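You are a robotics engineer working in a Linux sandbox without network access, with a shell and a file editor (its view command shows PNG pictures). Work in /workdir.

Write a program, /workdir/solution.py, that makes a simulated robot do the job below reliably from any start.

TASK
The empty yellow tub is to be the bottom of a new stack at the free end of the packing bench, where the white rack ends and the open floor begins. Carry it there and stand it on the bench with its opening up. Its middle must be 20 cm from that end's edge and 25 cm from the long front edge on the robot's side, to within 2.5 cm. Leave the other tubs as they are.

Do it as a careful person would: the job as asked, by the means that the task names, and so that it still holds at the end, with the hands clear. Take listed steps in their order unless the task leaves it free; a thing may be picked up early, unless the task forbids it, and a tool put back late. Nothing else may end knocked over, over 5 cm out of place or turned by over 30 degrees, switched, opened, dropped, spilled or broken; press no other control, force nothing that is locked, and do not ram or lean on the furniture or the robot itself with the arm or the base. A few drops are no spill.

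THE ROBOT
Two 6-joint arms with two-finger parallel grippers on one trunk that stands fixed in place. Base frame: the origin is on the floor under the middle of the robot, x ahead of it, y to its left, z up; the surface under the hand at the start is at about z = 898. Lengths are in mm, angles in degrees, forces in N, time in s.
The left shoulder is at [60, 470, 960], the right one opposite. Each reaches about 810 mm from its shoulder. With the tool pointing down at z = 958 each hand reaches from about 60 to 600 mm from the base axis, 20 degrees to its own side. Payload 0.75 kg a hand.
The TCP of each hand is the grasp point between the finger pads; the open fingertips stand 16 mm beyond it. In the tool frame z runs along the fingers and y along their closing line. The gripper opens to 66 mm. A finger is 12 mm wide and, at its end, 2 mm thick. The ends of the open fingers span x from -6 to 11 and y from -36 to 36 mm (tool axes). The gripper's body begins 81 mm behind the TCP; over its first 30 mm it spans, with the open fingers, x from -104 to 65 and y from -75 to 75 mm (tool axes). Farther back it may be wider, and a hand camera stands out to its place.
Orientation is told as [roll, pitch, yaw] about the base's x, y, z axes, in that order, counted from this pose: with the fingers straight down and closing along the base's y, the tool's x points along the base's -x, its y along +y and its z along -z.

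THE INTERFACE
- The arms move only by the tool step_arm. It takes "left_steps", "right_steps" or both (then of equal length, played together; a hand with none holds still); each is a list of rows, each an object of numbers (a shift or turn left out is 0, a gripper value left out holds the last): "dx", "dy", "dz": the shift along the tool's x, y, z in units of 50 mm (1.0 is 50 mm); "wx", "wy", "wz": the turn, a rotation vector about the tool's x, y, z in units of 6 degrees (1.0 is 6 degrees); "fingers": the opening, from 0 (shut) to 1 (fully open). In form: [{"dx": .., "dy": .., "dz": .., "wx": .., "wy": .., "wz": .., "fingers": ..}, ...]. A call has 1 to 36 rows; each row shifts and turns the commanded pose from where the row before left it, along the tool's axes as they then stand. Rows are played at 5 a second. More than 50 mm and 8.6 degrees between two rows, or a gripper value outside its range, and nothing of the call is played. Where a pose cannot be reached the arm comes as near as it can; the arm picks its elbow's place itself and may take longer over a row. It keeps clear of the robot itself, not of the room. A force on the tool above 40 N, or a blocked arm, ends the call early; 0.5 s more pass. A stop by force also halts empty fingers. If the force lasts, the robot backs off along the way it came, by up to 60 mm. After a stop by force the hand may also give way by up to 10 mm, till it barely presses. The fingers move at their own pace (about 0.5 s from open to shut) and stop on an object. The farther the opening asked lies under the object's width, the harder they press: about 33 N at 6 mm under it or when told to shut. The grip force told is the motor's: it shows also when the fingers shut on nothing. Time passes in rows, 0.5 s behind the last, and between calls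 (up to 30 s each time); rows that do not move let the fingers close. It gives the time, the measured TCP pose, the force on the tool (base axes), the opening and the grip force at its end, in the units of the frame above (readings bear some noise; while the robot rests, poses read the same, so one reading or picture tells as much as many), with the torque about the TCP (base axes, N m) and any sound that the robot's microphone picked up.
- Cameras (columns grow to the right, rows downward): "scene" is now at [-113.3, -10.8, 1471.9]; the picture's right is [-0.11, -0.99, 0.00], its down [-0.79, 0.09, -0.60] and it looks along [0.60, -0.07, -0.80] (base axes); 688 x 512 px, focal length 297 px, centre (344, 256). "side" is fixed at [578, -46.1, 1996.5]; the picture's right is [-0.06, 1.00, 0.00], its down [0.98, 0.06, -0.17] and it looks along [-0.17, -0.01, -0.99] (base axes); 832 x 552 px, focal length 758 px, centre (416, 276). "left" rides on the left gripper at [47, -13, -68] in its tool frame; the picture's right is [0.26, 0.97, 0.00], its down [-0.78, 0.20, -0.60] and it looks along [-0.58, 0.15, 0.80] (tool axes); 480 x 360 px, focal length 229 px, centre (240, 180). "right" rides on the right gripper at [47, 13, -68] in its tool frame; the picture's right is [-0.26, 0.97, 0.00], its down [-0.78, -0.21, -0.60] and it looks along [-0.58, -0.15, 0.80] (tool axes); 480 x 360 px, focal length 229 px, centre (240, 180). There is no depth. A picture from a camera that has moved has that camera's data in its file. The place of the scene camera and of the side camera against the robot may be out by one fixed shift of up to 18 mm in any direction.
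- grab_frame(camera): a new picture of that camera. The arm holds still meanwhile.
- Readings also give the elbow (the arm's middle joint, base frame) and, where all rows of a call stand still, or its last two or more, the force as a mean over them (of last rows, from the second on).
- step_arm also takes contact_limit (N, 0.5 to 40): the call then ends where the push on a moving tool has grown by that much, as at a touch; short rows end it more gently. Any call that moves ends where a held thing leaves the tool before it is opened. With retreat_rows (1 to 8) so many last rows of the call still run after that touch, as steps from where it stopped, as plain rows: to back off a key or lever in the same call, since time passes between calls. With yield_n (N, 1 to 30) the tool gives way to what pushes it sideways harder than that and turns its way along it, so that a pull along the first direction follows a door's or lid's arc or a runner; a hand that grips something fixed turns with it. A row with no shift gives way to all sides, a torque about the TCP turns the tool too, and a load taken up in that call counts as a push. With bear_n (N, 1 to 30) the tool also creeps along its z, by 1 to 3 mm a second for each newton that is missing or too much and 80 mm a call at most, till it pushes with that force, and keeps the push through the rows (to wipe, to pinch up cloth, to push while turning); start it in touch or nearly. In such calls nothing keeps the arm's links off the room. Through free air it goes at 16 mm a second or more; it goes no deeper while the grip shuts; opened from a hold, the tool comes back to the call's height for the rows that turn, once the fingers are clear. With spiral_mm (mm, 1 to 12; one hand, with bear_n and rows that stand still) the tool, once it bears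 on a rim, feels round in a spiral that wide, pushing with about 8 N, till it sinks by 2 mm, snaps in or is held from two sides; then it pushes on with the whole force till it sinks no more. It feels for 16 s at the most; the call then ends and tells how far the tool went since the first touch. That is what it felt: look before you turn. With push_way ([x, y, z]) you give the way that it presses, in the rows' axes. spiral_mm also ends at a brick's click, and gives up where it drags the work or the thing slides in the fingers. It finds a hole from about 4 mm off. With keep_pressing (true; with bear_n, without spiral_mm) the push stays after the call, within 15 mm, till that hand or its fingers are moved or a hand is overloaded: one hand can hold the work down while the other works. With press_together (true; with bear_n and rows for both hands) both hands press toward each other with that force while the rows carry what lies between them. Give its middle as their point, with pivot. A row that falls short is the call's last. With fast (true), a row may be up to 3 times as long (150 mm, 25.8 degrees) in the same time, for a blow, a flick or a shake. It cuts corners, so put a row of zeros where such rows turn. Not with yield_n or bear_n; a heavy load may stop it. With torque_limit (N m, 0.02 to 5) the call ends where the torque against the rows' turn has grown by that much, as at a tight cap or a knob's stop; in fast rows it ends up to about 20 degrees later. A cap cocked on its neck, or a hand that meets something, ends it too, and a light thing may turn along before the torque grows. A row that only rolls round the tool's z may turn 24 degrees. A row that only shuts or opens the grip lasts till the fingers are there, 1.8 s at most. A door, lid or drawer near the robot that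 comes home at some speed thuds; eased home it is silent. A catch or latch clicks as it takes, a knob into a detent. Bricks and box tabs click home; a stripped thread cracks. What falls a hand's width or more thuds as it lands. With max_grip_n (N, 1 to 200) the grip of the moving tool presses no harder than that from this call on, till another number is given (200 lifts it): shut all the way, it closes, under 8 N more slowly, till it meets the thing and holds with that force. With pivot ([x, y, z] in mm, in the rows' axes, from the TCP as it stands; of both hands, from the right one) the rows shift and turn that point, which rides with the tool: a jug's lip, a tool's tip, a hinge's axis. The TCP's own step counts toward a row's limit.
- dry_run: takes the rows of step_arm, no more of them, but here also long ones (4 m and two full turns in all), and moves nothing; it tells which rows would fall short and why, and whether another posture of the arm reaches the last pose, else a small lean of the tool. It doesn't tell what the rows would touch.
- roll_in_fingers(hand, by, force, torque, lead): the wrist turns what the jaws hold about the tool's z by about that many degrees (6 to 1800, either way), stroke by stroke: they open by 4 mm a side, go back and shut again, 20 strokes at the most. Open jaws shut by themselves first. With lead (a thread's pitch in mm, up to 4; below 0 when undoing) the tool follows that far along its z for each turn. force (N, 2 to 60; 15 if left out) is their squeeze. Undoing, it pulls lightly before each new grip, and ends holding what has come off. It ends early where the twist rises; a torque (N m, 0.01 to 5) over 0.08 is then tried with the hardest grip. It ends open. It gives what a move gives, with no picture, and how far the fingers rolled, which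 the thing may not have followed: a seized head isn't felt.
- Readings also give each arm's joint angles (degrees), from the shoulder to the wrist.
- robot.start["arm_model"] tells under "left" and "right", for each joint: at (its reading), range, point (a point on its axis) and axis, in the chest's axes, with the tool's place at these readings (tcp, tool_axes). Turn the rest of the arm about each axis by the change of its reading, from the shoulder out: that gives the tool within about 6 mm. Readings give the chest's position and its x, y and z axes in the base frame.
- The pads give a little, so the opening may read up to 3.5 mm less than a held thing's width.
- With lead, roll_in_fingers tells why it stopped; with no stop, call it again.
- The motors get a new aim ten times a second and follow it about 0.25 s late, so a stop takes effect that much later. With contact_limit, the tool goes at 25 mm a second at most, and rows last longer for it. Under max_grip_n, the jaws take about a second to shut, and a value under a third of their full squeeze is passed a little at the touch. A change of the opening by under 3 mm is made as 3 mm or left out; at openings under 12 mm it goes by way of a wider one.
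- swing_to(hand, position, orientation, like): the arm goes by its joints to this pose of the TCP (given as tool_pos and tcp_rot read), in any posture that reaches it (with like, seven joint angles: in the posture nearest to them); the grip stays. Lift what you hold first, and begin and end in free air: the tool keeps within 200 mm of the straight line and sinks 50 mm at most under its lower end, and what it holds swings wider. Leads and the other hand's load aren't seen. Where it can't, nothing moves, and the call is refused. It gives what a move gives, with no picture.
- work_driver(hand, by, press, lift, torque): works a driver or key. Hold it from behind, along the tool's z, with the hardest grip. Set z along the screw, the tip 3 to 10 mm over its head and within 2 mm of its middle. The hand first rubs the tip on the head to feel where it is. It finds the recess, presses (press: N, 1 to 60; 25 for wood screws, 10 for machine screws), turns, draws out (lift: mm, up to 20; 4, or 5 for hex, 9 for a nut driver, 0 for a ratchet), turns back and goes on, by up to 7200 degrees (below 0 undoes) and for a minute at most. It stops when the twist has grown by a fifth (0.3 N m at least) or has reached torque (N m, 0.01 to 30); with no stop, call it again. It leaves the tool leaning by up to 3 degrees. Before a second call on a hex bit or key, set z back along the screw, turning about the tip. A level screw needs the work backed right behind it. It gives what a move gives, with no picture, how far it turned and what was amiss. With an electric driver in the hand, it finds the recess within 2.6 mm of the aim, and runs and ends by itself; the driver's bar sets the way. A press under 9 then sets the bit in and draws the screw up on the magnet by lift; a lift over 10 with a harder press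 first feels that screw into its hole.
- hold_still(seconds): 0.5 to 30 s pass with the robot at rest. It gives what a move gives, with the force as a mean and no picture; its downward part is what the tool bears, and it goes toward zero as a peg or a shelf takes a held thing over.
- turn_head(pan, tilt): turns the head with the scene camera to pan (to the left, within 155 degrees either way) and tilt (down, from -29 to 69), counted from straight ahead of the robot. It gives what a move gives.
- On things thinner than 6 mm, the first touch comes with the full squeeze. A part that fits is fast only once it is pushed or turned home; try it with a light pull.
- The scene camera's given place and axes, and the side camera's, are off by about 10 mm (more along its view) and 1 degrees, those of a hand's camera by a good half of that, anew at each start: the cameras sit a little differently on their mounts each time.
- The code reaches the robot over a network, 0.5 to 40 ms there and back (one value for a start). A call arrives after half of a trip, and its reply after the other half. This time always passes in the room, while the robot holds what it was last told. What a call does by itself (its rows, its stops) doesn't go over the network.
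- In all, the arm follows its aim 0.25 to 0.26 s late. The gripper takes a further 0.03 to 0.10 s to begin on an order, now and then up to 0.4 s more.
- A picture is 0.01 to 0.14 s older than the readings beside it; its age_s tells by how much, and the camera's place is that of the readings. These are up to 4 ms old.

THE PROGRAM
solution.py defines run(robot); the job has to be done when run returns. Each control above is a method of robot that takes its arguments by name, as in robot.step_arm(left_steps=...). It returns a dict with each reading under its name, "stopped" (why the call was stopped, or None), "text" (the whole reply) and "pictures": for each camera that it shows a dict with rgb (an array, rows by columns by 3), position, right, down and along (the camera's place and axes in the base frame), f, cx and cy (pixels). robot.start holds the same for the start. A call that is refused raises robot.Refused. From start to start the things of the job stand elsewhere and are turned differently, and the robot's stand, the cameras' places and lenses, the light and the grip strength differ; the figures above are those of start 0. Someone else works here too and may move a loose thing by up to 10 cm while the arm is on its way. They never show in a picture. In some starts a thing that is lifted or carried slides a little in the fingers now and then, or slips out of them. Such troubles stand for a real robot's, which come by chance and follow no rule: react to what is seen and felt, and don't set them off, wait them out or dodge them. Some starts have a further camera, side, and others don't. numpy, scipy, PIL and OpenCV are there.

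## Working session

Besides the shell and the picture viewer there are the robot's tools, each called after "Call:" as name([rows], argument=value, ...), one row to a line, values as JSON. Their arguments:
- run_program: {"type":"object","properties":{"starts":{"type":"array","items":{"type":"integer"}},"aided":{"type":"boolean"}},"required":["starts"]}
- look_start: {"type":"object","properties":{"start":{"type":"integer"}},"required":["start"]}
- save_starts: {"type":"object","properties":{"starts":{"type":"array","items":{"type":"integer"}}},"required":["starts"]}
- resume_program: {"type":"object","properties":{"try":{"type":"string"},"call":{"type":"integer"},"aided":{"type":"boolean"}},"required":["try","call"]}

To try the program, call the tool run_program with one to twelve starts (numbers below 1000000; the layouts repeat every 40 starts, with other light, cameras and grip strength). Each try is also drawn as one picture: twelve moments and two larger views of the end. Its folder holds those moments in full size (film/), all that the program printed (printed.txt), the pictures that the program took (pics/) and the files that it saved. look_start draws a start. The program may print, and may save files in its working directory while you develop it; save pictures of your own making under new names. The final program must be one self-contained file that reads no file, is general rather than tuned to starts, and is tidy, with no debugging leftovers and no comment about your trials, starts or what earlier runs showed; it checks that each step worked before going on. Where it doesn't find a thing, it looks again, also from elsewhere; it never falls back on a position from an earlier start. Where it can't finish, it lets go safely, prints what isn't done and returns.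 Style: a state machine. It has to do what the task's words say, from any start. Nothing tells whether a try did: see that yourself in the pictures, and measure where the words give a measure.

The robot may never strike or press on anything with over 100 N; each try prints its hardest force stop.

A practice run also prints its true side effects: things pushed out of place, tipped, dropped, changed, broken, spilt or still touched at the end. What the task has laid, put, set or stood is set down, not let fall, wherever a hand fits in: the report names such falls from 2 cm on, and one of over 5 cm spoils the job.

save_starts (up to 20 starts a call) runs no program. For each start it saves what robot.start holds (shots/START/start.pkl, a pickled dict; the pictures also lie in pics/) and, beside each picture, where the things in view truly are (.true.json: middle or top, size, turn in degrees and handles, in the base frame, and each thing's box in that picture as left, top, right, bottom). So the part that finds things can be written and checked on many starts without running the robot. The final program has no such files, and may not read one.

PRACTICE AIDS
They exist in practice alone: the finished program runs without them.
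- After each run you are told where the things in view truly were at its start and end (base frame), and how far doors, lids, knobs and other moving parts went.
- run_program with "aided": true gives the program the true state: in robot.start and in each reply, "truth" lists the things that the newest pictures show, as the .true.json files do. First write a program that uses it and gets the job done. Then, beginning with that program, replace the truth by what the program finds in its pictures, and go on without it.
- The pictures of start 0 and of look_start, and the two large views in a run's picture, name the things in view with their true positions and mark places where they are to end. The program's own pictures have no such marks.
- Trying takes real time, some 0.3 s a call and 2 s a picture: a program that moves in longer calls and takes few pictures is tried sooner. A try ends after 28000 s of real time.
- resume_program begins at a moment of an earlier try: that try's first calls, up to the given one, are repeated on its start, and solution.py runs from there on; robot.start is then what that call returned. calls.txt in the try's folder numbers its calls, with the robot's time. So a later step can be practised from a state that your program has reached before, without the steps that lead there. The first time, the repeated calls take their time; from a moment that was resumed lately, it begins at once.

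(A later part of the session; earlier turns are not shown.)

View /workdir/pics/a.png

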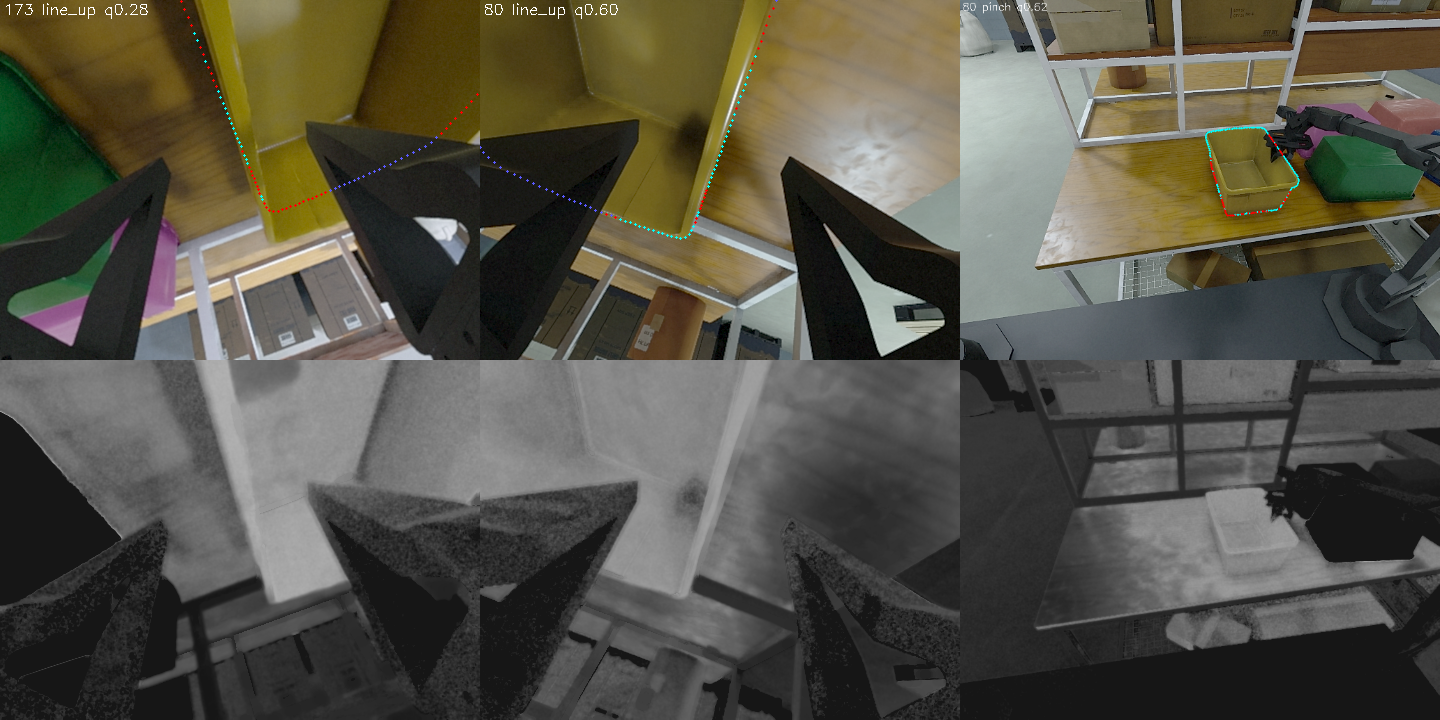

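```bash
cd /workdir && wc main.py && cat main.py
```

```text
  726  4190 36492 main.py
"""Carries the yellow tub to the free end of the packing bench and stands it there, opening up.

The fixed cameras measure the tub against the bench's corner. A hand lines up on the tub with its own
camera, pinches the long wall on its side and carries the tub low over the bench. Where no hand reaches
both places, the tub is stood down halfway for the other hand. After each carry it is measured anew.
Lengths are in mm and angles in degrees.
"""
import copy

import cv2
import numpy as np
from scipy.optimize import least_squares
from scipy.spatial.transform import Rotation

# The task.
FROM_FRONT, FROM_END, ALLOWED_MISS = 250.0, 200.0, 25.0
WANTED_MISS = 8.0
MAX_ATTEMPTS = 14

# Rough expectations, from which the measuring starts.
TUB_SIZE = np.array([322.0, 216.0, 135.0])
BENCH_HEIGHT, BOARD_THICKNESS = 900.0, 12.0
MOUNT_SPREAD = np.array([10.0, 10.0, 12.0, 0.7, 0.7, 0.7])
# How much of the tub's outline has to show: the wood may be nearly as yellow as the tub.
FAINT, CLEAR = 0.4, 0.6

# The robot.
SIDES = {"left": 1.0, "right": -1.0}
SHOULDER, PARKED = np.array([60.0, 470.0, 960.0]), np.array([250.0, 560.0, 1150.0])
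TOOL_DOWN = np.diag([-1.0, 1.0, -1.0])
WRIST_TO_TCP, EASY_STRETCH = 200.0, 565.0
FULL_OPENING, NARROW_OPENING, SNUG_OPENING = 66.0, 46.0, 28.0
HEAD_POSES = [(-8, 42), (-20, 46), (4, 38), (-14, 34)]
# Where the open fingers may show in the right hand's picture, as tangents from its middle.
FINGER_ZONES = [[(-0.24, -0.22), (-0.42, -0.24), (-1.3, 0.3), (-1.3, 1.0), (-0.4, 1.0), (-0.22, 0.05)],
                [(0.27, -0.42), (1.3, -0.42), (1.3, 1.0), (0.9, 1.0), (0.27, -0.1)]]

# The grip: the fingers roll along the sloping wall so that the tub hangs level, and pitch to gain reach.
GRIP_ROLL, GRIP_PITCHES = 13.0, (10.0, 15.0, 20.0, 24.0, 28.0, 32.0)
RIM_INSET, HOVER, CARRY_HEIGHT = 4.5, 50.0, 35.0
# The nearer the rolled rim is to the fingertips, the less the jaws shut: the opening tells how the tub hangs.
EMPTY_OPENING, WALL_OPENING, RIM_OPENING, WIDEST_OPENING = 0.6, 6.8, 9.5, 13.0
SLIDE_PER_OPENING = 4.5

# A tub is a vector: the middle of its foot, its turn, its size, and how far the camera that saw it is
# askew. A bench is the first four of these, for the free front corner of its top.
X, Y, Z, YAW, LENGTH, WIDTH, HEIGHT = range(7)
SIZE, ASKEW = slice(4, 7), slice(7, 10)
UP = np.array([0.0, 0.0, 1.0])


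# ---------------------------------------------------------------- geometry

def turn(vector):
    return Rotation.from_rotvec(np.radians(vector)).as_matrix()


def turn_between(first, second):
    """The rotation vector from one orientation to another, in the axes of the first."""
    return np.degrees(Rotation.from_matrix(first.T @ second).as_rotvec())


def to_base(thing, points):
    """Points given in a tub's or the bench's own axes (ahead, left, up), in the base frame."""
    return np.asarray(points, float) @ turn(thing[YAW] * UP).T + thing[:3]


def apart(first, second):
    """The level distance between two points or things."""
    return np.linalg.norm(first[:2] - second[:2])


def make_tub(place=(0, 0, 0), yaw=0, size=(0, 0, 0), askew=(0, 0, 0)):
    return np.array([*place, yaw, *size, *askew], float)


def level_grid(span_x, span_y, step):
    xs, ys = (np.arange(-span, span + 1, step) for span in (span_x, span_y))
    return np.array([(x, y, 0) for x in xs for y in ys], float)


def ring(half_length, half_width, radius, bow, height):
    """A level section of the tub, as fractions of its size: a rounded rectangle with bowed ends."""
    arc = np.radians([10, 35, 60, 90])
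    quarter = [(half_length, 0.15 * half_width), (half_length - 0.3 * bow, 0.48 * half_width)]
    quarter += zip(half_length - bow - radius * (1 - np.cos(arc)), half_width - radius * (1 - np.sin(arc)))
    return np.array([(sx * x, sy * y, height) for sx in (1, -1) for sy in (1, -1) for x, y in quarter]) / TUB_SIZE


# The tub as two convex parts: its rolled rim and its tapered body.
TUB_PARTS = [np.vstack([ring(160, 107, 21, 7.3, 135), ring(161, 108, 22, 7.3, 132), ring(161, 108, 22, 7.3, 120)]),
             np.vstack([ring(146, 99, 12, 1, 120), ring(130, 87.7, 10, 0.5, 3), ring(127, 84.7, 7, 0.5, 0)])]


# ---------------------------------------------------------------- seeing

def sample(image, pixels):
    grid = np.clip(pixels, -9, 9999).astype(np.float32).reshape(len(pixels), -1, 2)
    return cv2.remap(image, grid, None, cv2.INTER_LINEAR).reshape(pixels.shape[:-1] + image.shape[2:])


def fall(image, inside, outside):
    """How much the image falls from the inner pixels to the outer; for a colour image, how much it changes."""
    change = sample(image, inside) - sample(image, outside)
    return change if image.ndim == 2 else np.linalg.norm(change, axis=-1) / 150


class View:
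    """One picture with its camera; for a hand's camera also the tool point about which it may be askew."""

    def __init__(self, camera, picture, tool_point=None):
        on_hand = tool_point is not None
        self.camera = camera
        self.position = np.array(picture["position"], float)
        self.pivot = tool_point if on_hand else self.position
        self.axes = np.column_stack([picture["right"], picture["down"], picture["along"]])
        self.f = picture["f"]
        self.centre = np.array([picture["cx"], picture["cy"]]) - 0.5
        self.rgb = cv2.GaussianBlur(np.asarray(picture["rgb"], np.float32), (0, 0), 0.7)
        red, green, blue = cv2.split(self.rgb)
        yellow = np.maximum((np.minimum(green, 2.2 * red - green) - 0.8 * blue) / (red + 4), 0.1)
        disc = cv2.getStructuringElement(cv2.MORPH_ELLIPSE, (11, 11) if on_hand else (5, 5))
        glint = np.clip(cv2.morphologyEx(blue, cv2.MORPH_TOPHAT, disc) / 5 - 0.6, 0, 1)
        self.yellow = yellow + glint * cv2.morphologyEx(yellow, cv2.MORPH_BLACKHAT, disc)
        self.wood = np.minimum(np.log((red + 10) ** 2 / ((green + 10) * (blue + 10))), 0.6)
        self.clear = np.ones(red.shape, np.float32)
        if on_hand:
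            zone, scale = np.zeros(red.shape, np.uint8), np.array([-SIDES[camera], 1]) * self.f
            cv2.fillPoly(zone, [np.int32(corners * scale + self.centre) for corners in FINGER_ZONES], 1)
            grey = cv2.blur(0.6 * red - blue, (5, 5)) < 6
            self.clear -= cv2.dilate(zone & grey, np.ones((9, 9), np.uint8))

    def remounted(self, error):
        """The same view with the camera shifted and turned in its own axes."""
        view = copy.copy(self)
        view.position = self.position + self.axes @ error[:3]
        view.axes = self.axes @ turn(error[3:])
        return view

    def project(self, points):
        local = (points - self.position) @ self.axes
        return self.centre + self.f * local[..., :2] / np.maximum(local[..., 2:], 5.0)

    def place(self, tub, points):
        """Points given as fractions of the tub's size, where this camera takes them to be."""
        return (to_base(tub, points * tub[SIZE]) - self.pivot) @ turn(tub[ASKEW]) + self.pivot

    def shows(self, pixels):
        return sample(self.clear, pixels) > 0.99

    def contrast(self, image, pixels, normals, reach):
        """For each outline: the share of its visible points at which the image falls toward the outside."""
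        inside, outside = pixels - reach * normals, pixels + reach * normals
        seen = self.shows(inside) & self.shows(outside)
        step = np.tanh(fall(image, inside, outside) / 0.09)
        return (step * seen).sum(-1) / (seen.sum(-1) + 0.1 * len(normals))

    def find_edges(self, image, pixels, normals, reach):
        """Where the image falls along each normal, and a weight for each find."""
        offsets = np.arange(-reach - 1.5, reach + 1.6, 0.5)
        line = pixels[:, None] + offsets[:, None] * normals[:, None]
        falls, clear, offsets = fall(image, line[:, :-4], line[:, 4:]), self.shows(line), offsets[3:-3]
        before, middle, after = falls[:, :-2], falls[:, 1:-1], falls[:, 2:]
        peak = (middle >= before) & (middle > after) & (middle > 0.025) & clear[:, :-6] & clear[:, 6:]
        strength = peak * np.tanh(middle / 0.12)
        best = np.arange(len(pixels)), np.argmax(strength * np.exp(-0.7 * (offsets / reach) ** 2), axis=1)
        bend = np.minimum((before - 2 * middle + after)[best], -1e-6)
        shift = offsets[best[1]] + np.clip(0.25 * (before - after)[best] / bend, -0.25, 0.25)
        return pixels + shift[:, None] * normals, strength[best] * self.shows(pixels)

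    def outline(self, tub, count):
        """Points of the tub, evenly spaced along its outline in the picture, and the outward normals there."""
        points, normals, hulls = [], [], []
        for part in TUB_PARTS:
            rays = self.place(tub, part) - self.position
            distances = np.linalg.norm(rays, axis=1)
            rays /= distances[:, None]
            shadow = np.float32(rays[:, :2] / np.maximum(-rays[:, 2:], 0.01))
            first = cv2.convexHull(shadow, returnPoints=False).ravel()
            second = np.roll(first, -1)
            planes = np.cross(rays[first], rays[second])
            planes *= -np.sign(planes @ rays.mean(0))[:, None]
            ends = np.append(0, np.cumsum(np.linalg.norm(rays[second] - rays[first], axis=1)))
            share, edge = np.modf(np.interp((np.arange(count) + 0.5) / count, ends / ends[-1], range(len(ends))))
            edge = edge.astype(int)
            first, second = first[edge], second[edge]
            share = share * distances[first] / (share * distances[first] + (1 - share) * distances[second])
            points.append(part[first] + share[:, None] * (part[second] - part[first]))
            normals.append((planes[edge] @ self.axes)[:, :2])
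            hulls.append(planes)
        outer = np.concatenate([((self.place(tub, own) - self.position) @ other.T).max(1) > 0
                                for own, other in zip(points, hulls[::-1])])
        points, normals = np.vstack(points)[outer], np.vstack(normals)[outer]
        return points, normals / np.linalg.norm(normals, axis=1, keepdims=True)


class Sighting:
    """The tub fitted to its outline in one picture; quality is the share of the outline that was found."""

    def __init__(self, view, start, prior, spread, first_reach):
        self.view, self.tub = view, start.copy()
        for reach in np.geomspace(max(first_reach, 2.5), 2.5, 7):
            self.points, self.normals = view.outline(self.tub, 220)
            self.pixels, self.weights = view.find_edges(view.yellow, self._expected(), self.normals, reach)
            self._improve(prior, spread, 0.35 * reach)
        self.weights = self.weights * np.exp(-(self.gaps(view, self.tub) / 2.0) ** 2)
        self.quality = np.minimum(2 * self.weights, 1).sum() / (view.shows(self._expected()).sum() + 5)
        surprise = np.sum(((self.tub - prior) / spread) ** 2)
        self.merit = self.quality + view.contrast(view.yellow, self._expected(), self.normals, 2.5) - 0.004 * surprise

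    def _expected(self):
        return self.view.project(self.view.place(self.tub, self.points))

    def _improve(self, prior, spread, scale):
        gaps = self.gaps(self.view, self.tub)
        slopes = np.column_stack([self.gaps(self.view, self.tub + d) - gaps for d in np.diag(spread / 100)]) * 100
        offset, step = (self.tub - prior) / spread, np.zeros(len(prior))
        for _ in range(4):
            trust = 0.3 * self.weights / (1 + ((gaps + slopes @ step) / scale) ** 2) ** 2
            weighted = slopes.T * trust / max(1.0, scale) ** 2
            step = -np.linalg.solve(weighted @ slopes + np.eye(len(prior)), weighted @ gaps + offset)
        self.tub += step * spread

    def gaps(self, view, tub):
        return ((view.project(view.place(tub, self.points)) - self.pixels) * self.normals).sum(1)


def find_tub(view, prior, spread, span, variants=(0,)):
    """The best sighting within a level span around the prior plus each of the variants."""
    reach = 9.0 * view.f / np.linalg.norm(prior[:3] - view.position)
    image = cv2.GaussianBlur(view.yellow, (0, 0), 0.3 * reach)
    shifts = level_grid(span, span, 8)
    tubs, scores = [], []
    for variant in variants:
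        guess = prior + variant
        points, normals = view.outline(guess, 80)
        scores.append(view.contrast(image, view.project(view.place(guess, points) + shifts[:, None]), normals, reach))
        tubs.append(guess + np.pad(shifts, ((0, 0), (0, len(guess) - 3))))
    tubs, scores = np.vstack(tubs), np.concatenate(scores)
    sightings = []
    for _ in range(8):
        start = tubs[np.argmax(scores)]
        scores[np.linalg.norm((tubs - start)[:, :4] * [1, 1, 1, 2.5], axis=1) < min(20, span / 2)] = -1
        sightings.append(Sighting(view, start, prior, spread, 2 * reach))
    for factor in (6, 4, 3):
        best = max(sightings, key=lambda sighting: sighting.merit)
        sightings.append(Sighting(view, best.tub, prior, spread, factor * reach))
    return max(sightings, key=lambda sighting: sighting.merit)


class BenchEdge:
    """One straight edge of the bench top in one picture."""

    def __init__(self, view, first, last, outward):
        self.view, self.points, self.outward = view, np.linspace(first, last, 90), np.array(outward)
        self.pixels = self.normals = self.weights = None

    def _expected(self, bench):
        pixels = self.view.project(to_base(bench, self.points))
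        normal = (pixels[-1] - pixels[0])[::-1] * [1, -1]
        beyond = self.view.project(to_base(bench, self.points[0] + self.outward)) - pixels[0]
        return pixels, np.tile(normal * np.sign(normal @ beyond) / np.linalg.norm(normal), (len(pixels), 1))

    def wood_ends(self, bench, shifts, beyond=0.0, reaches=(2.0, 4.0)):
        """For each shift of the bench: along what share of the edge, or so many pixels beyond it, wood ends."""
        normals = self._expected(bench)[1][::3]
        pixels = self.view.project(to_base(bench, self.points[::3]) + shifts[:, None]) + beyond * normals
        return np.min([self.view.contrast(self.view.wood, pixels, normals, reach) for reach in reaches], axis=0)

    def trace(self, bench):
        """Finds the edge's pixels near where they are expected; gives the share that is sharp and straight."""
        view = self.view
        start, self.normals = self._expected(bench)
        along = np.linalg.norm(start - start[0], axis=1) / np.linalg.norm(start[-1] - start[0])
        ends = np.arange(-6, 6.1, 0.5)
        lines = start + np.array([a + (b - a) * along for a in ends for b in ends])[..., None] * self.normals
        line = lines[np.argmax(sum(view.contrast(image, lines, self.normals, 0.5) for image in (view.wood, view.rgb)))]
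        self.pixels, weights = view.find_edges(view.rgb, line, self.normals, 2.0)
        offsets = ((self.pixels - line) * self.normals).sum(1)
        straight = np.polyval(np.polyfit(along, offsets, 1, w=weights + 1e-3), along)
        self.weights = weights * (np.abs(offsets - straight) < 0.8)
< truncated lines 284-420 >
... def __init__(self, robot, hand):
        self.robot, self.hand = robot, hand
        self._read(robot.start)
        self.aim = self.orientation

    def _read(self, reply):
        self.position = np.array(reply[f"{self.hand}_tool_pos"], float)
        angles = reply[f"{self.hand}_tcp_rot"]
        self.orientation = Rotation.from_euler("xyz", angles, degrees=True).as_matrix() @ TOOL_DOWN
        self.opening = reply[f"{self.hand}_opening"]
        self.stopped = reply["stopped"]

    def _play(self, rows):
        self._read(self.robot.step_arm(**{f"{self.hand}_steps": rows}))
        if self.stopped or np.linalg.norm(turn_between(self.aim, self.orientation)) > 7:
            self.aim = self.orientation

    def step(self, shift, orientation=None, pace=30.0):
        """One straight move by a shift in the base frame, at so many mm a row."""
        start = self.aim
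        self.aim = start if orientation is None else orientation
        whole_turn = turn_between(start, self.aim)
        count = int(np.clip(np.ceil(max(np.linalg.norm(shift) / pace, np.linalg.norm(whole_turn) / 5)), 1, 35))
        rows = []
        for index in range(count):
            local = shift @ start @ turn(whole_turn * index / count)
            values = np.append(local / 50, whole_turn / 6) / count
            rows.append(dict(zip(("dx", "dy", "dz", "wx", "wy", "wz"), values.tolist())))
        self._play(rows + [{"dx": 0.0}])

    def distance(self, target):
        return np.linalg.norm(target - self.position)

    def go(self, target, orientation=None, within=15.0, pace=30.0, tries=3):
        """Moves to the target and makes up for what is missing; gives the distance that is left."""
        for _ in range(tries):
            self.step(target - self.position, orientation, pace)
            if self.distance(target) <= within:
                break
        return self.distance(target)

    def set_fingers(self, opening):
        self._play([{"fingers": opening / FULL_OPENING}, {"dx": 0.0}])

    def open(self, opening):
        for _ in range(3):
            if abs(self.opening - opening) > 5:
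                self.set_fingers(opening)
        return abs(self.opening - opening) <= 5

    def holds_wall(self, widest=WIDEST_OPENING):
        return EMPTY_OPENING < self.opening <= widest


# ---------------------------------------------------------------- the state machine

class Job:
    """Each state does one step, checks it and gives the next state, or None at the end."""

    def __init__(self, robot):
        self.robot = robot
        self.arms = {hand: Arm(robot, hand) for hand in SIDES}
        self.survey = self.arm = self.grip = self.destination = None
        self.seen = self.pick = self.pick_opening = self.put = self.put_orientation = None
        self.head_turns = self.failed_looks = self.attempts = self.near_misses = self.checks_left = self.refusals = 0
        self.holding = False
        self.problem = None

    def view(self, camera):
        picture = self.robot.grab_frame(camera=camera)["pictures"][camera]
        return View(camera, picture, self.arms[camera].position if camera in self.arms else None)

    def locate(self, expected, within):
        """The tub as the scene camera sees it past the hand, or None if it isn't that near the expected place."""
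        spread = make_tub((60, 60, 0.1), 6, (0.1, 0.1, 0.1), (0.01, 0.01, 0.01))
        sighting = find_tub(self.view("scene").remounted(self.survey.mounts["scene"]), expected, spread, 104)
        return sighting.tub if sighting.quality >= FAINT and apart(sighting.tub, expected) <= within else None

    def aim_from(self, tub):
        """Works out the pose in which the hand, holding the tub as it does now, has it at the destination."""
        swing = turn((self.destination[YAW] - tub[YAW]) * UP)
        self.pick, self.pick_opening = self.arm.position, self.arm.opening
        self.put = self.destination[:3] + swing @ (self.pick - tub[:3])
        self.put_orientation = swing @ self.arm.aim

    def slide(self):
        """About how much lower the tub hangs than when it was lifted."""
        return np.clip(SLIDE_PER_OPENING * (self.arm.opening - self.pick_opening), 0, CARRY_HEIGHT)

    def turn_head(self):
        pan, tilt = HEAD_POSES[self.head_turns % len(HEAD_POSES)]
        self.head_turns += 1
        self.robot.turn_head(pan=pan, tilt=tilt)
        self.robot.hold_still(seconds=0.5)

    def fail(self, problem):
        self.problem = problem
        return self.give_up

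    def look_again(self, state, problem):
        self.failed_looks += 1
        if self.failed_looks > len(HEAD_POSES):
            return self.fail(problem)
        self.turn_head()
        return state

    def after_refusal(self, refusal):
        self.refusals += 1
        if self.refusals > 3:
            return self.fail(f"the robot refused a call ({refusal})")
        return self.set_down if self.holding else self.clear_view

    # The states.

    def begin(self):
        self.turn_head()
        return self.clear_view

    def clear_view(self):
        for hand, arm in self.arms.items():
            parked = PARKED * [1, SIDES[hand], 1]
            if arm.distance(parked) < 40:
                continue
            rim_height = BENCH_HEIGHT + TUB_SIZE[2] if self.seen is None else self.seen[Z] + self.seen[HEIGHT]
            if arm.position[Z] < rim_height + 55:
                arm.go(np.append(arm.position[:2], rim_height + 70))
            if arm.go(parked, TOOL_DOWN, within=30, pace=40) > 80 or not arm.open(FULL_OPENING):
                return self.fail(f"the {hand} arm doesn't get out of the way")
        return self.measure_tub if self.survey else self.measure_bench

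    def measure_bench(self):
        bench, edges = find_bench(self.view("scene"), np.array([320, 300, BENCH_HEIGHT, 0]), 150, 320, 15)
        if not edges:
            return self.look_again(self.measure_bench, "the bench's free end was not found")
        if "side" in self.robot.start["pictures"]:
            edges += find_bench(self.view("side"), bench, 55, 55, 3)[1]
        self.survey, self.failed_looks = Survey(bench, edges), 0
        return self.measure_tub

    def measure_tub(self):
        variants = [make_tub((x, y, 0), yaw) for x in (-90, 90) for y in range(-360, 361, 180)
                    for yaw in range(-48, 49, 8)]
        spread = make_tub((300, 600, 12), 30, (8, 5.5, 3.5), (0.7, 0.7, 0.1))
        sightings = [find_tub(self.view("scene"), self.survey.tub_at(250, 500), spread, 96, variants)]
        if sightings[0].quality < np.interp(self.failed_looks, [0, 3], [CLEAR, FAINT]):
            return self.look_again(self.measure_tub, "the yellow tub was not found standing on the bench")
        if "side" in self.survey.mounts:
            from_side = find_tub(self.view("side"), sightings[0].tub, spread, 56)
            sightings += [from_side] if from_side.quality >= CLEAR else []
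        self.survey.add_place(sightings)
        self.failed_looks = 0
        return self.decide

    def decide(self):
        from_front, from_end = self.survey.distances()
        print(f"The tub stands {from_front:.0f} mm from the front edge and {from_end:.0f} mm from the end.")
        miss = np.hypot(from_front - FROM_FRONT, from_end - FROM_END)
        out_of_attempts = self.attempts >= MAX_ATTEMPTS
        if miss <= ALLOWED_MISS:
            if miss <= WANTED_MISS + 2 * self.near_misses or out_of_attempts:
                return self.finish
            self.near_misses += 1
        if out_of_attempts:
            return self.fail(f"the tub is still {miss:.0f} mm from its place")
        self.attempts += 1
        hand, stop = plan_carry(self.survey)
        self.destination, self.checks_left = (self.survey.goal(), 2) if stop is None else (stop, 0)
        self.arm, self.grip = self.arms[hand], choose_grip(hand, self.survey.tub(), self.destination)
        return self.approach

    def approach(self):
        tub = self.survey.tub()
        if self.arm.go(self.grip.viewpoint(tub), self.grip.orientation(tub), within=25, pace=35) > 50:
            return self.clear_view
        variants = [make_tub((0, 0, z), askew=(0, 0, yaw)) for z in (-20, 0, 20) for yaw in (-5, 0, 5)]
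        spread = make_tub((40, 40, 15), 0.7, (3, 2, 2), (3, 3, 3))
        sighting = find_tub(self.view(self.grip.hand), tub, spread, 120, variants)
        if sighting.quality < FAINT or apart(sighting.tub, tub) > 60:
            return self.clear_view
        self.seen = sighting.tub
        self.grip = choose_grip(self.grip.hand, self.seen, self.seen + self.destination - tub)
        return self.line_up

    def line_up(self):
        """Hovers till the hand's camera shows the rim straight ahead of the fingers and the tub has not moved."""
        prior, spread = self.seen, make_tub((6, 6, 4), 0.3, (1, 1, 1), (1.5, 2, 1.5))
        variants = [make_tub(askew=(0, pitch, 0)) for pitch in (-2, 0, 2)]
        for looks in range(5):
            self.arm.go(self.grip.point(self.seen, -HOVER), self.grip.orientation(prior), within=5, pace=25, tries=2)
            sighting = find_tub(self.view(self.grip.hand), prior, spread, 16, variants)
            if sighting.quality < FAINT or apart(sighting.tub, prior) > 25:
                break
            change, self.seen = apart(sighting.tub, self.seen), sighting.tub
            if looks > 0 and change < 5 and self.arm.distance(self.grip.point(self.seen, -HOVER)) < 10:
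                return self.clear_view if self.locate(self.survey.tub(), 20) is None else self.straddle
        return self.clear_view

    def straddle(self):
        """Lowers the fingers on both sides of the wall, narrowing them on the way to keep off other tubs."""
        for opening, depth in ((NARROW_OPENING, 12.0), (SNUG_OPENING, self.grip.depth)):
            target = self.grip.point(self.seen, depth)
            if not self.arm.open(opening) or self.arm.go(target, pace=9, tries=1) > 24 or self.arm.stopped:
                return self.release
        if self.arm.distance(target) > 4:
            self.arm.go(target, within=7, pace=6, tries=2)
        return self.pinch if not self.arm.stopped and self.arm.distance(target) < 9 else self.release

    def pinch(self):
        """Shuts on the wall, lower down if need be. The lower the hold, the less roll keeps the tub level."""
        self.arm.set_fingers(0)
        for widest in (WALL_OPENING, RIM_OPENING):
            if not self.arm.holds_wall(widest) and self.arm.open(SNUG_OPENING):
                self.arm.step(12 * self.arm.aim[:, 2], pace=6)
                self.arm.set_fingers(0)
        if not self.arm.holds_wall(RIM_OPENING):
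            return self.release
        surplus_roll = np.interp(self.arm.opening, [2.0, 3.6], [4.5, 0.0])
        if surplus_roll > 1:
            self.arm.step(np.zeros(3), turn([self.grip.side * surplus_roll, 0, 0]) @ self.arm.aim)
        tub = self.locate(self.survey.tub(), 35)
        if tub is None:
            return self.release
        self.aim_from(tub)
        return self.lift

    def lift(self):
        self.holding = True
        for _ in range(4):
            self.arm.step(self.pick + (CARRY_HEIGHT + self.slide()) * UP - self.arm.position, pace=8)
            if not self.arm.holds_wall(RIM_OPENING):
                break
            if self.arm.position[Z] > self.pick[Z] + CARRY_HEIGHT + self.slide() - 6:
                return self.carry
        return self.set_down

    def carry(self):
        """Goes in short stages, each of which also makes up for the height that arm and tub have lost."""
        for stage in [10.0, 15.0, 30.0] + [70.0] * (int(apart(self.put, self.pick) / 70) + 3):
            shift = self.put + (CARRY_HEIGHT + self.slide()) * UP - self.arm.position
            share = min(1.0, stage / max(np.linalg.norm(shift[:2]), 1.0))
            orientation = self.arm.aim @ turn(share * turn_between(self.arm.aim, self.put_orientation))
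            self.arm.step(shift * [share, share, 1], orientation, pace=14)
            if not self.arm.holds_wall(RIM_OPENING) or apart(self.put, self.arm.position) < 5:
                break
        return self.set_down

    def set_down(self):
        """Lowers the tub till the hand stalls. The joints also stick, so an early stall has to last longer."""
        if not self.arm.holds_wall():
            return self.release
        if apart(self.put, self.arm.position) > 25 or not self.arm.holds_wall(RIM_OPENING):
            self.put, self.checks_left = np.append(self.arm.position[:2], self.pick[Z]), 0
        rest = self.put + self.slide() * UP
        if self.arm.position[Z] > rest[Z] + 12:
            self.arm.step(rest + 10 * UP - self.arm.position, pace=7)
        pressed = 0.0
        for _ in range(12):
            before = self.arm.position
            height = before[Z] - rest[Z]
            if height < -12 or pressed > np.clip(1.5 * height, 8, 18) or not self.arm.holds_wall():
                break
            self.arm.step(np.append(np.clip((rest - before)[:2], -3, 3), -6), pace=4)
            sunk = before[Z] - self.arm.position[Z]
            pressed = 0.0 if sunk > 4.5 else pressed + 6 - max(sunk, 0)
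        self.arm.step(0.7 * pressed * UP)
        return self.check_place if self.checks_left and self.arm.holds_wall(RIM_OPENING) else self.release

    def check_place(self):
        """Looks before letting go, and lifts the tub over to its place if it stands beside it."""
        self.checks_left -= 1
        tub = self.locate(self.destination, 45)
        if tub is None or apart(tub, self.destination) < 5:
            return self.release
        self.aim_from(tub)
        return self.lift

    def release(self):
        self.holding = False
        return self.withdraw if self.arm.open(NARROW_OPENING) else self.fail("the fingers don't open")

    def withdraw(self):
        fingers = self.arm.aim[:, 2]
        rise = self.seen[Z] + self.seen[HEIGHT] + 70 - self.arm.position[Z]
        if self.arm.go(self.arm.position + fingers * rise / fingers[Z], pace=15) > 35:
            return self.fail("the hand doesn't come clear of the tub")
        return self.clear_view

    def finish(self):
        print("Done: the yellow tub stands at the free end of the bench, opening up.")

    def give_up(self):
        try:
            if self.holding:
                self.arm.step((self.pick[Z] - 10 - self.arm.position[Z]) * UP, pace=6)
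                self.arm.open(NARROW_OPENING)
                self.arm.step(-110 * self.arm.aim[:, 2], pace=15)
        except self.robot.Refused:
            print("The hand could not be taken off the tub.")
        print(f"Not done: the yellow tub is not known to stand at its place, because {self.problem}.")


def run(robot):
    job = Job(robot)
    state = job.begin
    while state:
        try:
            state = state()
        except robot.Refused as refusal:
            state = job.after_refusal(refusal)
```

```bash
cd /workdir && ls && cat mk.sh && cat rep.sh && cat res.py && cat lg.py && cat show.py && cat t13.py
```

```text
collect.py
dd.py
ev.pkl
ev.py
gt.py
info.py
lg.py
main.py
main_v2.py
mk.sh
pics
rep.sh
res.py
runs
shots
show.py
solution.py
start0
summ.py
t1.py
t10.py
t11.py
t12.py
t13.py
t2.py
t3.py
t4.py
t5.py
t6.py
t7.py
t8.py
t9.py
tail.py
vis.py
(cat main.py; sed "s/__NOSIDE__/$1/" tail.py) > solution.py
python3 res.py $1; python3 lg.py $1 | grep -v 'END None' | tr '\n' ' ' | sed 's/== /\n/g; s/  */ /g; s/decide //g; s/\.0,//g'; echo
from gt import *
import sys
E=[]
for s,D in load(f'runs/{sys.argv[1]}_start*').items():
    T=ttub(D[-1]) or ttub(D[-2]);th=max([d['truth'] for d in D if any('bench' in t['name'] for t in d['truth'])],key=len)
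    B,_=bench_truth(th);y=np.radians(B[3]);p=np.array(T['centre'][:2])-B[:2]
    e=np.array([p@[np.cos(y),np.sin(y)]-250,-(p@[-np.sin(y),np.cos(y)])-200]);E.append(e)
    print(s,e.round().astype(int),'yaw',round(T['yaw']-B[3]),end='; ')
print('\nmean',np.mean(E,0).round(1),'sd',np.std(E,0).round(1),'max',np.linalg.norm(E,axis=1).max().round(1))
import re,sys,glob,numpy as np
def vecs(l): return [np.array(list(map(float,m.split()))) for m in re.findall(r'\[([-\d. ]+)\]',l)]
for f in sorted(glob.glob(f'runs/{sys.argv[1]}_start*/log.txt')):
    L=open(f).read().split('\n');st=None;out=[];last=None;rows={};qs=[]
    print('==',f.split('/')[1])
    def flush():
        global rows,qs
        if 'approach' not in rows: return
        o=rows.get('hdr','(no line_up)')+' q'+' '.join(qs)
        try:
            if 'pinch' in rows:
                T=lambda l:vecs(l)[1];a=T(rows['straddle'][0]);b=a;c=T(rows['pinch'][-1])
                o+=f" pinch{(c-b)[[0,1,3]].astype(int)} op{rows['pinch'][-1].split('op ')[1].split()[0]}"
                C=np.array([T(l) for l in rows['carry']]);o+=f" h{int(C[:,2].min()-a[2])}-{int(C[:,2].max()-a[2])} tilt{int(C[:,4].max())}"
                d=T(rows['set_down'][-1]);e=T(rows['withdraw'][-1]);o+=f" op{rows['set_down'][-1].split('op ')[1].split()[0]} dz{int(d[2]-a[2])} rel{(e-d)[:2].astype(int)}"
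        except Exception as ex: o+=' !'+repr(ex)
        al=[l for k,v in rows.items() if k!='hdr' for l in v]
        o+=' F'+str(max(int(re.search(r' F(\d+)',l)[1]) for l in al))
        ex=[l[-90:] for l in al if re.search('[a-z]{4}',l)]
        print('  ',o,*ex);rows={};qs=[]
    for l in L:
        if not l: continue
        if l[0]!=' ':
            st=l.split()[0]
            if st in('decide','END'): flush();print(l)
            if st=='check_place': qs.append('CHECK')
            if st=='lift': qs.append('^')
            if st=='line_up': rows['hdr']=l[8:].replace("'",'')
        elif l.startswith('  fit'): qs.append(l.split()[1][:2].replace('le','').replace('ri','')+re.search(r'q\d\.(\d+)',l)[1])
        else: rows.setdefault(st,[]).append(l)
from dd import *
from main import *
import sys
def draw(d,refit=False):
    pic=d['reply']['pictures'][d['cam']];v=View(d['cam'],pic,d['pivot'])
    tub=find_tub(v,*d['args']).tub if refit else d['tub']
    S=Sighting(v,tub,d['args'][0],d['args'][1],2.5)
    im=gam(np.asarray(pic['rgb'])).copy();y=np.repeat(np.clip(v.yellow*220,0,255).astype(np.uint8)[...,None],3,2)
    P=S._expected()
    for p,w,c in zip(P,S.weights,v.shows(P)):
        cv2.circle(im,tuple(np.int32(np.clip(p,-99,999)+.5).tolist()),1,(0,255,255) if w>.25 else (255,0,0) if c else (90,90,255),-1)
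    cv2.putText(im,f"{d.get('name')} {d['tag']} q{S.quality:.2f}",(3,14),0,.5,(255,255,255))
    return cv2.resize(im,(480,360)),cv2.resize(y,(480,360))
if __name__=='__main__':
    A=[]
    for s,D in load(f'runs/{sys.argv[1]}_start*').items():
        for d in D:
            d['name']=s
            if 'q' in d and d['q']>float(sys.argv[2]): A.append(d)
    A.sort(key=lambda d:d['q']);seen=set();B=[]
    for d in A:
        k=(d['name'],d['cam'],d['tag'])
        if k not in seen: seen.add(k);B.append(d)
    ims=[draw(d) for d in B[:3]]
    montage([i[0] for i in ims]+[i[1] for i in ims],3,'a.png')
from dd import *
from main import *
np.set_printoptions(suppress=True,linewidth=200)
for s,D in load('runs/009_start[45][35]').items():
  for d in D:
    if d['tag']=='line_up' and d['cam']!='scene' and d['q']>.2:
        v=View(d['cam'],d['reply']['pictures'][d['cam']],d['pivot']);prior=d['args'][0]
        S=find_tub(v,prior,d['args'][1],16,[make_tub(askew=(0,a,0)) for a in (-5,-2.5,0,2.5,5)])
        print(s,round(d['q'],2),d['tub'][[0,1,2,7,8,9]].round(1),round(S.quality,2),S.tub[[0,1,2,7,8,9]].round(1),prior[[0,1,2,7,8,9]].round(1))
```

```bash
cd /workdir && sed -n 280,425p main.py; cat tail.py; cat dd.py; ls runs | tail -30
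```

```text
        straight = np.polyval(np.polyfit(along, offsets, 1, w=weights + 1e-3), along)
        self.weights = weights * (np.abs(offsets - straight) < 0.8)
        return np.minimum(2 * self.weights, 1).sum() / (view.shows(line).sum() + 8)

    def gaps(self, view, bench):
        return ((view.project(to_base(bench, self.points)) - self.pixels) * self.normals).sum(1)


def find_bench(view, guess, span_x, span_y, span_yaw):
    """The bench near the guess, with its front edge and its end edge; no edges if either doesn't show.

    Glare and shadows on the top are told from the end in that the front edge runs on past them and
    no plain floor lies beyond them.
    """
    ahead, left, _ = (view.position - guess[:3]) @ turn(guess[YAW] * UP)
    front_z, end_z = -BOARD_THICKNESS * (ahead < 0), -BOARD_THICKNESS * (left > 0)
    front = BenchEdge(view, (0, -10, front_z), (0, -700, front_z), (-1, 0, 0))
    end = BenchEdge(view, (10, 0, end_z), (470, 0, end_z), (0, 1, 0))
    past_corner = BenchEdge(view, (0, 15, front_z), (0, 70, front_z), (-1, 0, 0))

    def signs(bench, shifts):
        against = [past_corner.wood_ends(bench, shifts, reaches=[6.0]),
                   end.wood_ends(bench, shifts, beyond=10.0, reaches=[5.0])]
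        return front.wood_ends(bench, shifts), end.wood_ends(bench, shifts) - np.maximum(against, 0).sum(0)

    shifts, yaws = level_grid(span_x, span_y, 5), np.arange(-span_yaw, span_yaw + 1)
    scores = np.array([signs(guess + [0, 0, 0, yaw], shifts) for yaw in yaws])
    yaw, shift = np.unravel_index(np.argmax(scores.sum(1)), (len(yaws), len(shifts)))
    bench = guess + [*shifts[shift], yaws[yaw]]
    found = scores[yaw, :, shift].min() >= 0.3 and min(front.trace(bench), end.trace(bench)) >= 0.55
    return bench, [front, end] if found else []


class Survey:
    """The bench, the tub's size and each of its places, adjusted together with the fixed cameras' mounts."""

    def __init__(self, bench, edges):
        self.bench, self.edges, self.size = bench, edges, TUB_SIZE
        self.mounts = {edge.view.camera: np.zeros(6) for edge in edges}
        self.places, self.sightings = [], []

    def tub(self, index=-1):
        x, y, yaw = self.places[index]
        return make_tub((x, y, self.bench[Z]), yaw, self.size)

    def tub_at(self, from_front, from_end):
        return make_tub(to_base(self.bench, (from_front, -from_end, 0)), self.bench[YAW], self.size)

    def goal(self):
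        return self.tub_at(FROM_FRONT, FROM_END)

    def distances(self):
        """How far the tub's middle now is from the front edge and from the end."""
        ahead, left, _ = (self.tub()[:3] - self.bench[:3]) @ turn(self.bench[YAW] * UP)
        return ahead, -left

    def add_place(self, sightings):
        self.sightings += [(len(self.places), sighting) for sighting in sightings]
        self.places.append(sightings[0].tub[[X, Y, YAW]])
        values = np.concatenate([self.bench, self.size, *self.mounts.values(), *self.places])
        self._take(least_squares(self._misfits, values, method="lm", ftol=1e-5).x)

    def _take(self, values):
        self.bench, self.size, mounts, places = np.split(values.copy(), [4, 7, 7 + 6 * len(self.mounts)])
        self.mounts = dict(zip(self.mounts, mounts.reshape(-1, 6)))
        self.places = list(places.reshape(-1, 3))

    def _misfits(self, values):
        self._take(values)
        misfits = [[(self.bench[Z] - BENCH_HEIGHT) / 8], (self.size / TUB_SIZE - 1) / 0.03]
        misfits += [mount / MOUNT_SPREAD for mount in self.mounts.values()]
        outlines = [(edge, self.bench, 0.5) for edge in self.edges]
        outlines += [(sighting, self.tub(index), 0.25) for index, sighting in self.sightings]
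        for seen, thing, trust in outlines:
            view = seen.view.remounted(self.mounts[seen.view.camera])
            misfits.append(trust * np.sqrt(seen.weights) * seen.gaps(view, thing))
        return np.concatenate(misfits)


# ---------------------------------------------------------------- planning

class Grip:
    """A hand's pinch on the long wall on its own side, at or a little before the wall's middle."""

    def __init__(self, hand, pitch=GRIP_PITCHES[-1]):
        self.hand, self.side, self.pitch = hand, SIDES[hand], pitch
        self.tool = turn([-self.side * GRIP_ROLL, 0, 0]) @ turn([0, -pitch, 0]) @ TOOL_DOWN
        self.depth = 35.0 - 0.1 * pitch
        self.setback = pitch ** 2 / 32

    def point(self, tub, depth):
        """The tool point with the fingers that far past the rim."""
        rim = np.array([-self.setback, self.side * (tub[WIDTH] / 2 - RIM_INSET), tub[HEIGHT]])
        return to_base(tub, rim + depth * self.tool[:, 2])

    def viewpoint(self, tub):
        """The tool point from which the hand's camera has the whole tub before it."""
        return to_base(tub, (-125 - 3 * self.pitch, self.side * 50, tub[HEIGHT] + 105))

    def orientation(self, tub):
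        return turn(-tub[ASKEW]) @ turn(tub[YAW] * UP) @ self.tool

    def stretch(self, *tubs):
        """The longest way from shoulder to wrist that handling the tub at these places takes."""
        shoulder = SHOULDER * [1, self.side, 1]
        return max(np.linalg.norm(point - WRIST_TO_TCP * self.orientation(tub)[:, 2] - shoulder) for tub in tubs
                   for point in (self.point(tub, -HOVER), self.point(tub, self.depth) + CARRY_HEIGHT * UP))


def choose_grip(hand, *tubs):
    """The most upright grip with which the hand handles the tub at these places at ease."""
    grips = [Grip(hand, pitch) for pitch in GRIP_PITCHES]
    return min(grips, key=lambda grip: max(grip.stretch(*tubs), EASY_STRETCH))


def plan_carry(survey):
    """The hand for the next carry and, unless it can go all the way, a stop that both hands reach."""
    tub, goal = survey.tub(), survey.goal()
    grips = sorted(map(Grip, SIDES), key=lambda grip: grip.stretch(tub))

    def shared_stretch(place):
        return max(*(grip.stretch(place) for grip in grips), EASY_STRETCH - 25)

    stops = [survey.tub_at(from_front, from_end) for from_front in (250, 225, 200, 180)
             for from_end in np.linspace(FROM_END, survey.distances()[1], 40)]
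    stop = min(stops, key=shared_stretch)
    relay_stretch = max(grips[0].stretch(tub, stop), grips[1].stretch(stop, goal))
    alone = min(grips, key=lambda grip: grip.stretch(tub, goal))
    if alone.stretch(tub, goal) <= max(EASY_STRETCH, relay_stretch + 10):
        return alone.hand, None
    return grips[0].hand, stop


# ---------------------------------------------------------------- moving

class Arm:
    """One arm, steered by its readings because its soft joints rest off their command."""

    def __init__(self, robot, hand):
        self.robot, self.hand = robot, hand
        self._read(robot.start)
        self.aim = self.orientation

    def _read(self, reply):
        self.position = np.array(reply[f"{self.hand}_tool_pos"], float)
        angles = reply[f"{self.hand}_tcp_rot"]


import pickle as _pk, time as _tm
NOSIDE=__NOSIDE__
def _f(a,n=0): return '['+' '.join(f'{x:.{n}f}' for x in a)+']'
class _P:
    def __init__(s,r):
        s.r=r;s.start=dict(r.start);s.Refused=r.Refused;s.log=open('log.txt','w');s.data=[];s.tag='';s.last=r.start
        if NOSIDE: s.start['pictures']={k:v for k,v in r.start['pictures'].items() if k!='side'}
    def T(s):
        t=[t for t in s.last.get('truth',[]) if t['name']=='storage tub' and t['tilt']<150]
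        return _f([*t[0]['centre'],t[0]['yaw'],t[0]['tilt']]) if t else ''
    def __getattr__(s,n):
        def f(**k):
            o=s.last=getattr(s.r,n)(**k)
            if n=='grab_frame':
                s.data.append(dict(tag=s.tag,cam=k['camera'],reply=o,truth=o.get('truth')))
            if n=='step_arm':
                h='left' if 'left_steps' in k else 'right'
                ex=[l for l in o['text'].split('\n') if not l.startswith(('left','right','t:','chest','head'))]
                print(' ',h[0],o['t'],_f(o[h+'_tool_pos']),'F%.0f'%np.linalg.norm(o[h+'_wrist_force']),'op',o[h+'_opening'],s.T(),tuple(o[h+'_tcp_rot']),o['stopped'] or '',ex or '',file=s.log,flush=True)
            return o
        return f
def run(robot):
    global find_tub
    P=_P(robot);job=Job(P);state=job.begin;ft=find_tub
    def find_tub(v,*a):
        S=ft(v,*a);P.data[-1].update(pivot=v.pivot if v.camera in SIDES else None,args=a,tub=S.tub,q=S.quality)
        print('  fit',v.camera,_f(S.tub[:7]),_f(S.tub[7:],1),'q%.2f m%.2f'%(S.quality,S.merit),P.T(),file=P.log,flush=True);return S
    try:
        while state:
            P.tag=state.__name__;print(P.tag,(job.grip.hand,job.grip.pitch,_f((job.destination-job.survey.tub())[[0,1,3]]),round(job.grip.stretch(job.seen,job.seen+(job.destination-job.survey.tub())))) if P.tag=='line_up' else _f(job.survey.distances(),1) if P.tag=='decide' else '',file=P.log,flush=True)
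            import io,contextlib
            with contextlib.redirect_stdout(io.StringIO()): state=state()
        print('END',job.problem,file=P.log,flush=True)
    finally:
        find_tub=ft
        _pk.dump(P.data,open('data.pkl','wb'))
import pickle,glob,numpy as np,cv2
from PIL import Image
def load(pat='runs/003_start*'):
    D={}
    for f in glob.glob(pat+'/data.pkl'):
        D[int(f.split('start')[1].split('/')[0])]=pickle.load(open(f,'rb'))
    return dict(sorted(D.items()))
def ttub(d):
    x=[t for t in d['truth'] if t['name']=='storage tub' and t['tilt']<90];return x[0] if x else None
def tbench(d): return [t for t in d['truth'] if 'bench' in t['name']][0]
def montage(ims,cols,name,size=None):
    if size: ims=[cv2.resize(i,size,interpolation=cv2.INTER_AREA) for i in ims]
    h,w=ims[0].shape[:2];rows=-(-len(ims)//cols);M=np.zeros((rows*h,cols*w,3),np.uint8)
    for k,i in enumerate(ims): M[k//cols*h:k//cols*h+h,k%cols*w:k%cols*w+w]=i if i.ndim==3 else i[...,None]
    Image.fromarray(M).save('/workdir/pics/'+name)
def gam(a): return (255*(a/255.)**.6).astype(np.uint8)
010_start43
010_start44
010_start48
010_start49
010_start51
010_start52
010_start54
010_start57
010_start59
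011_start44
011_start49
011_start51
011_start6
012_start80
012_start83
012_start88
012_start90
012_start97
019_start132
019_start133
019_start168
019_start172
019_start173
019_start202
019_start207
019_start246
019_start259
019_start285
019_start296
019_start80
```

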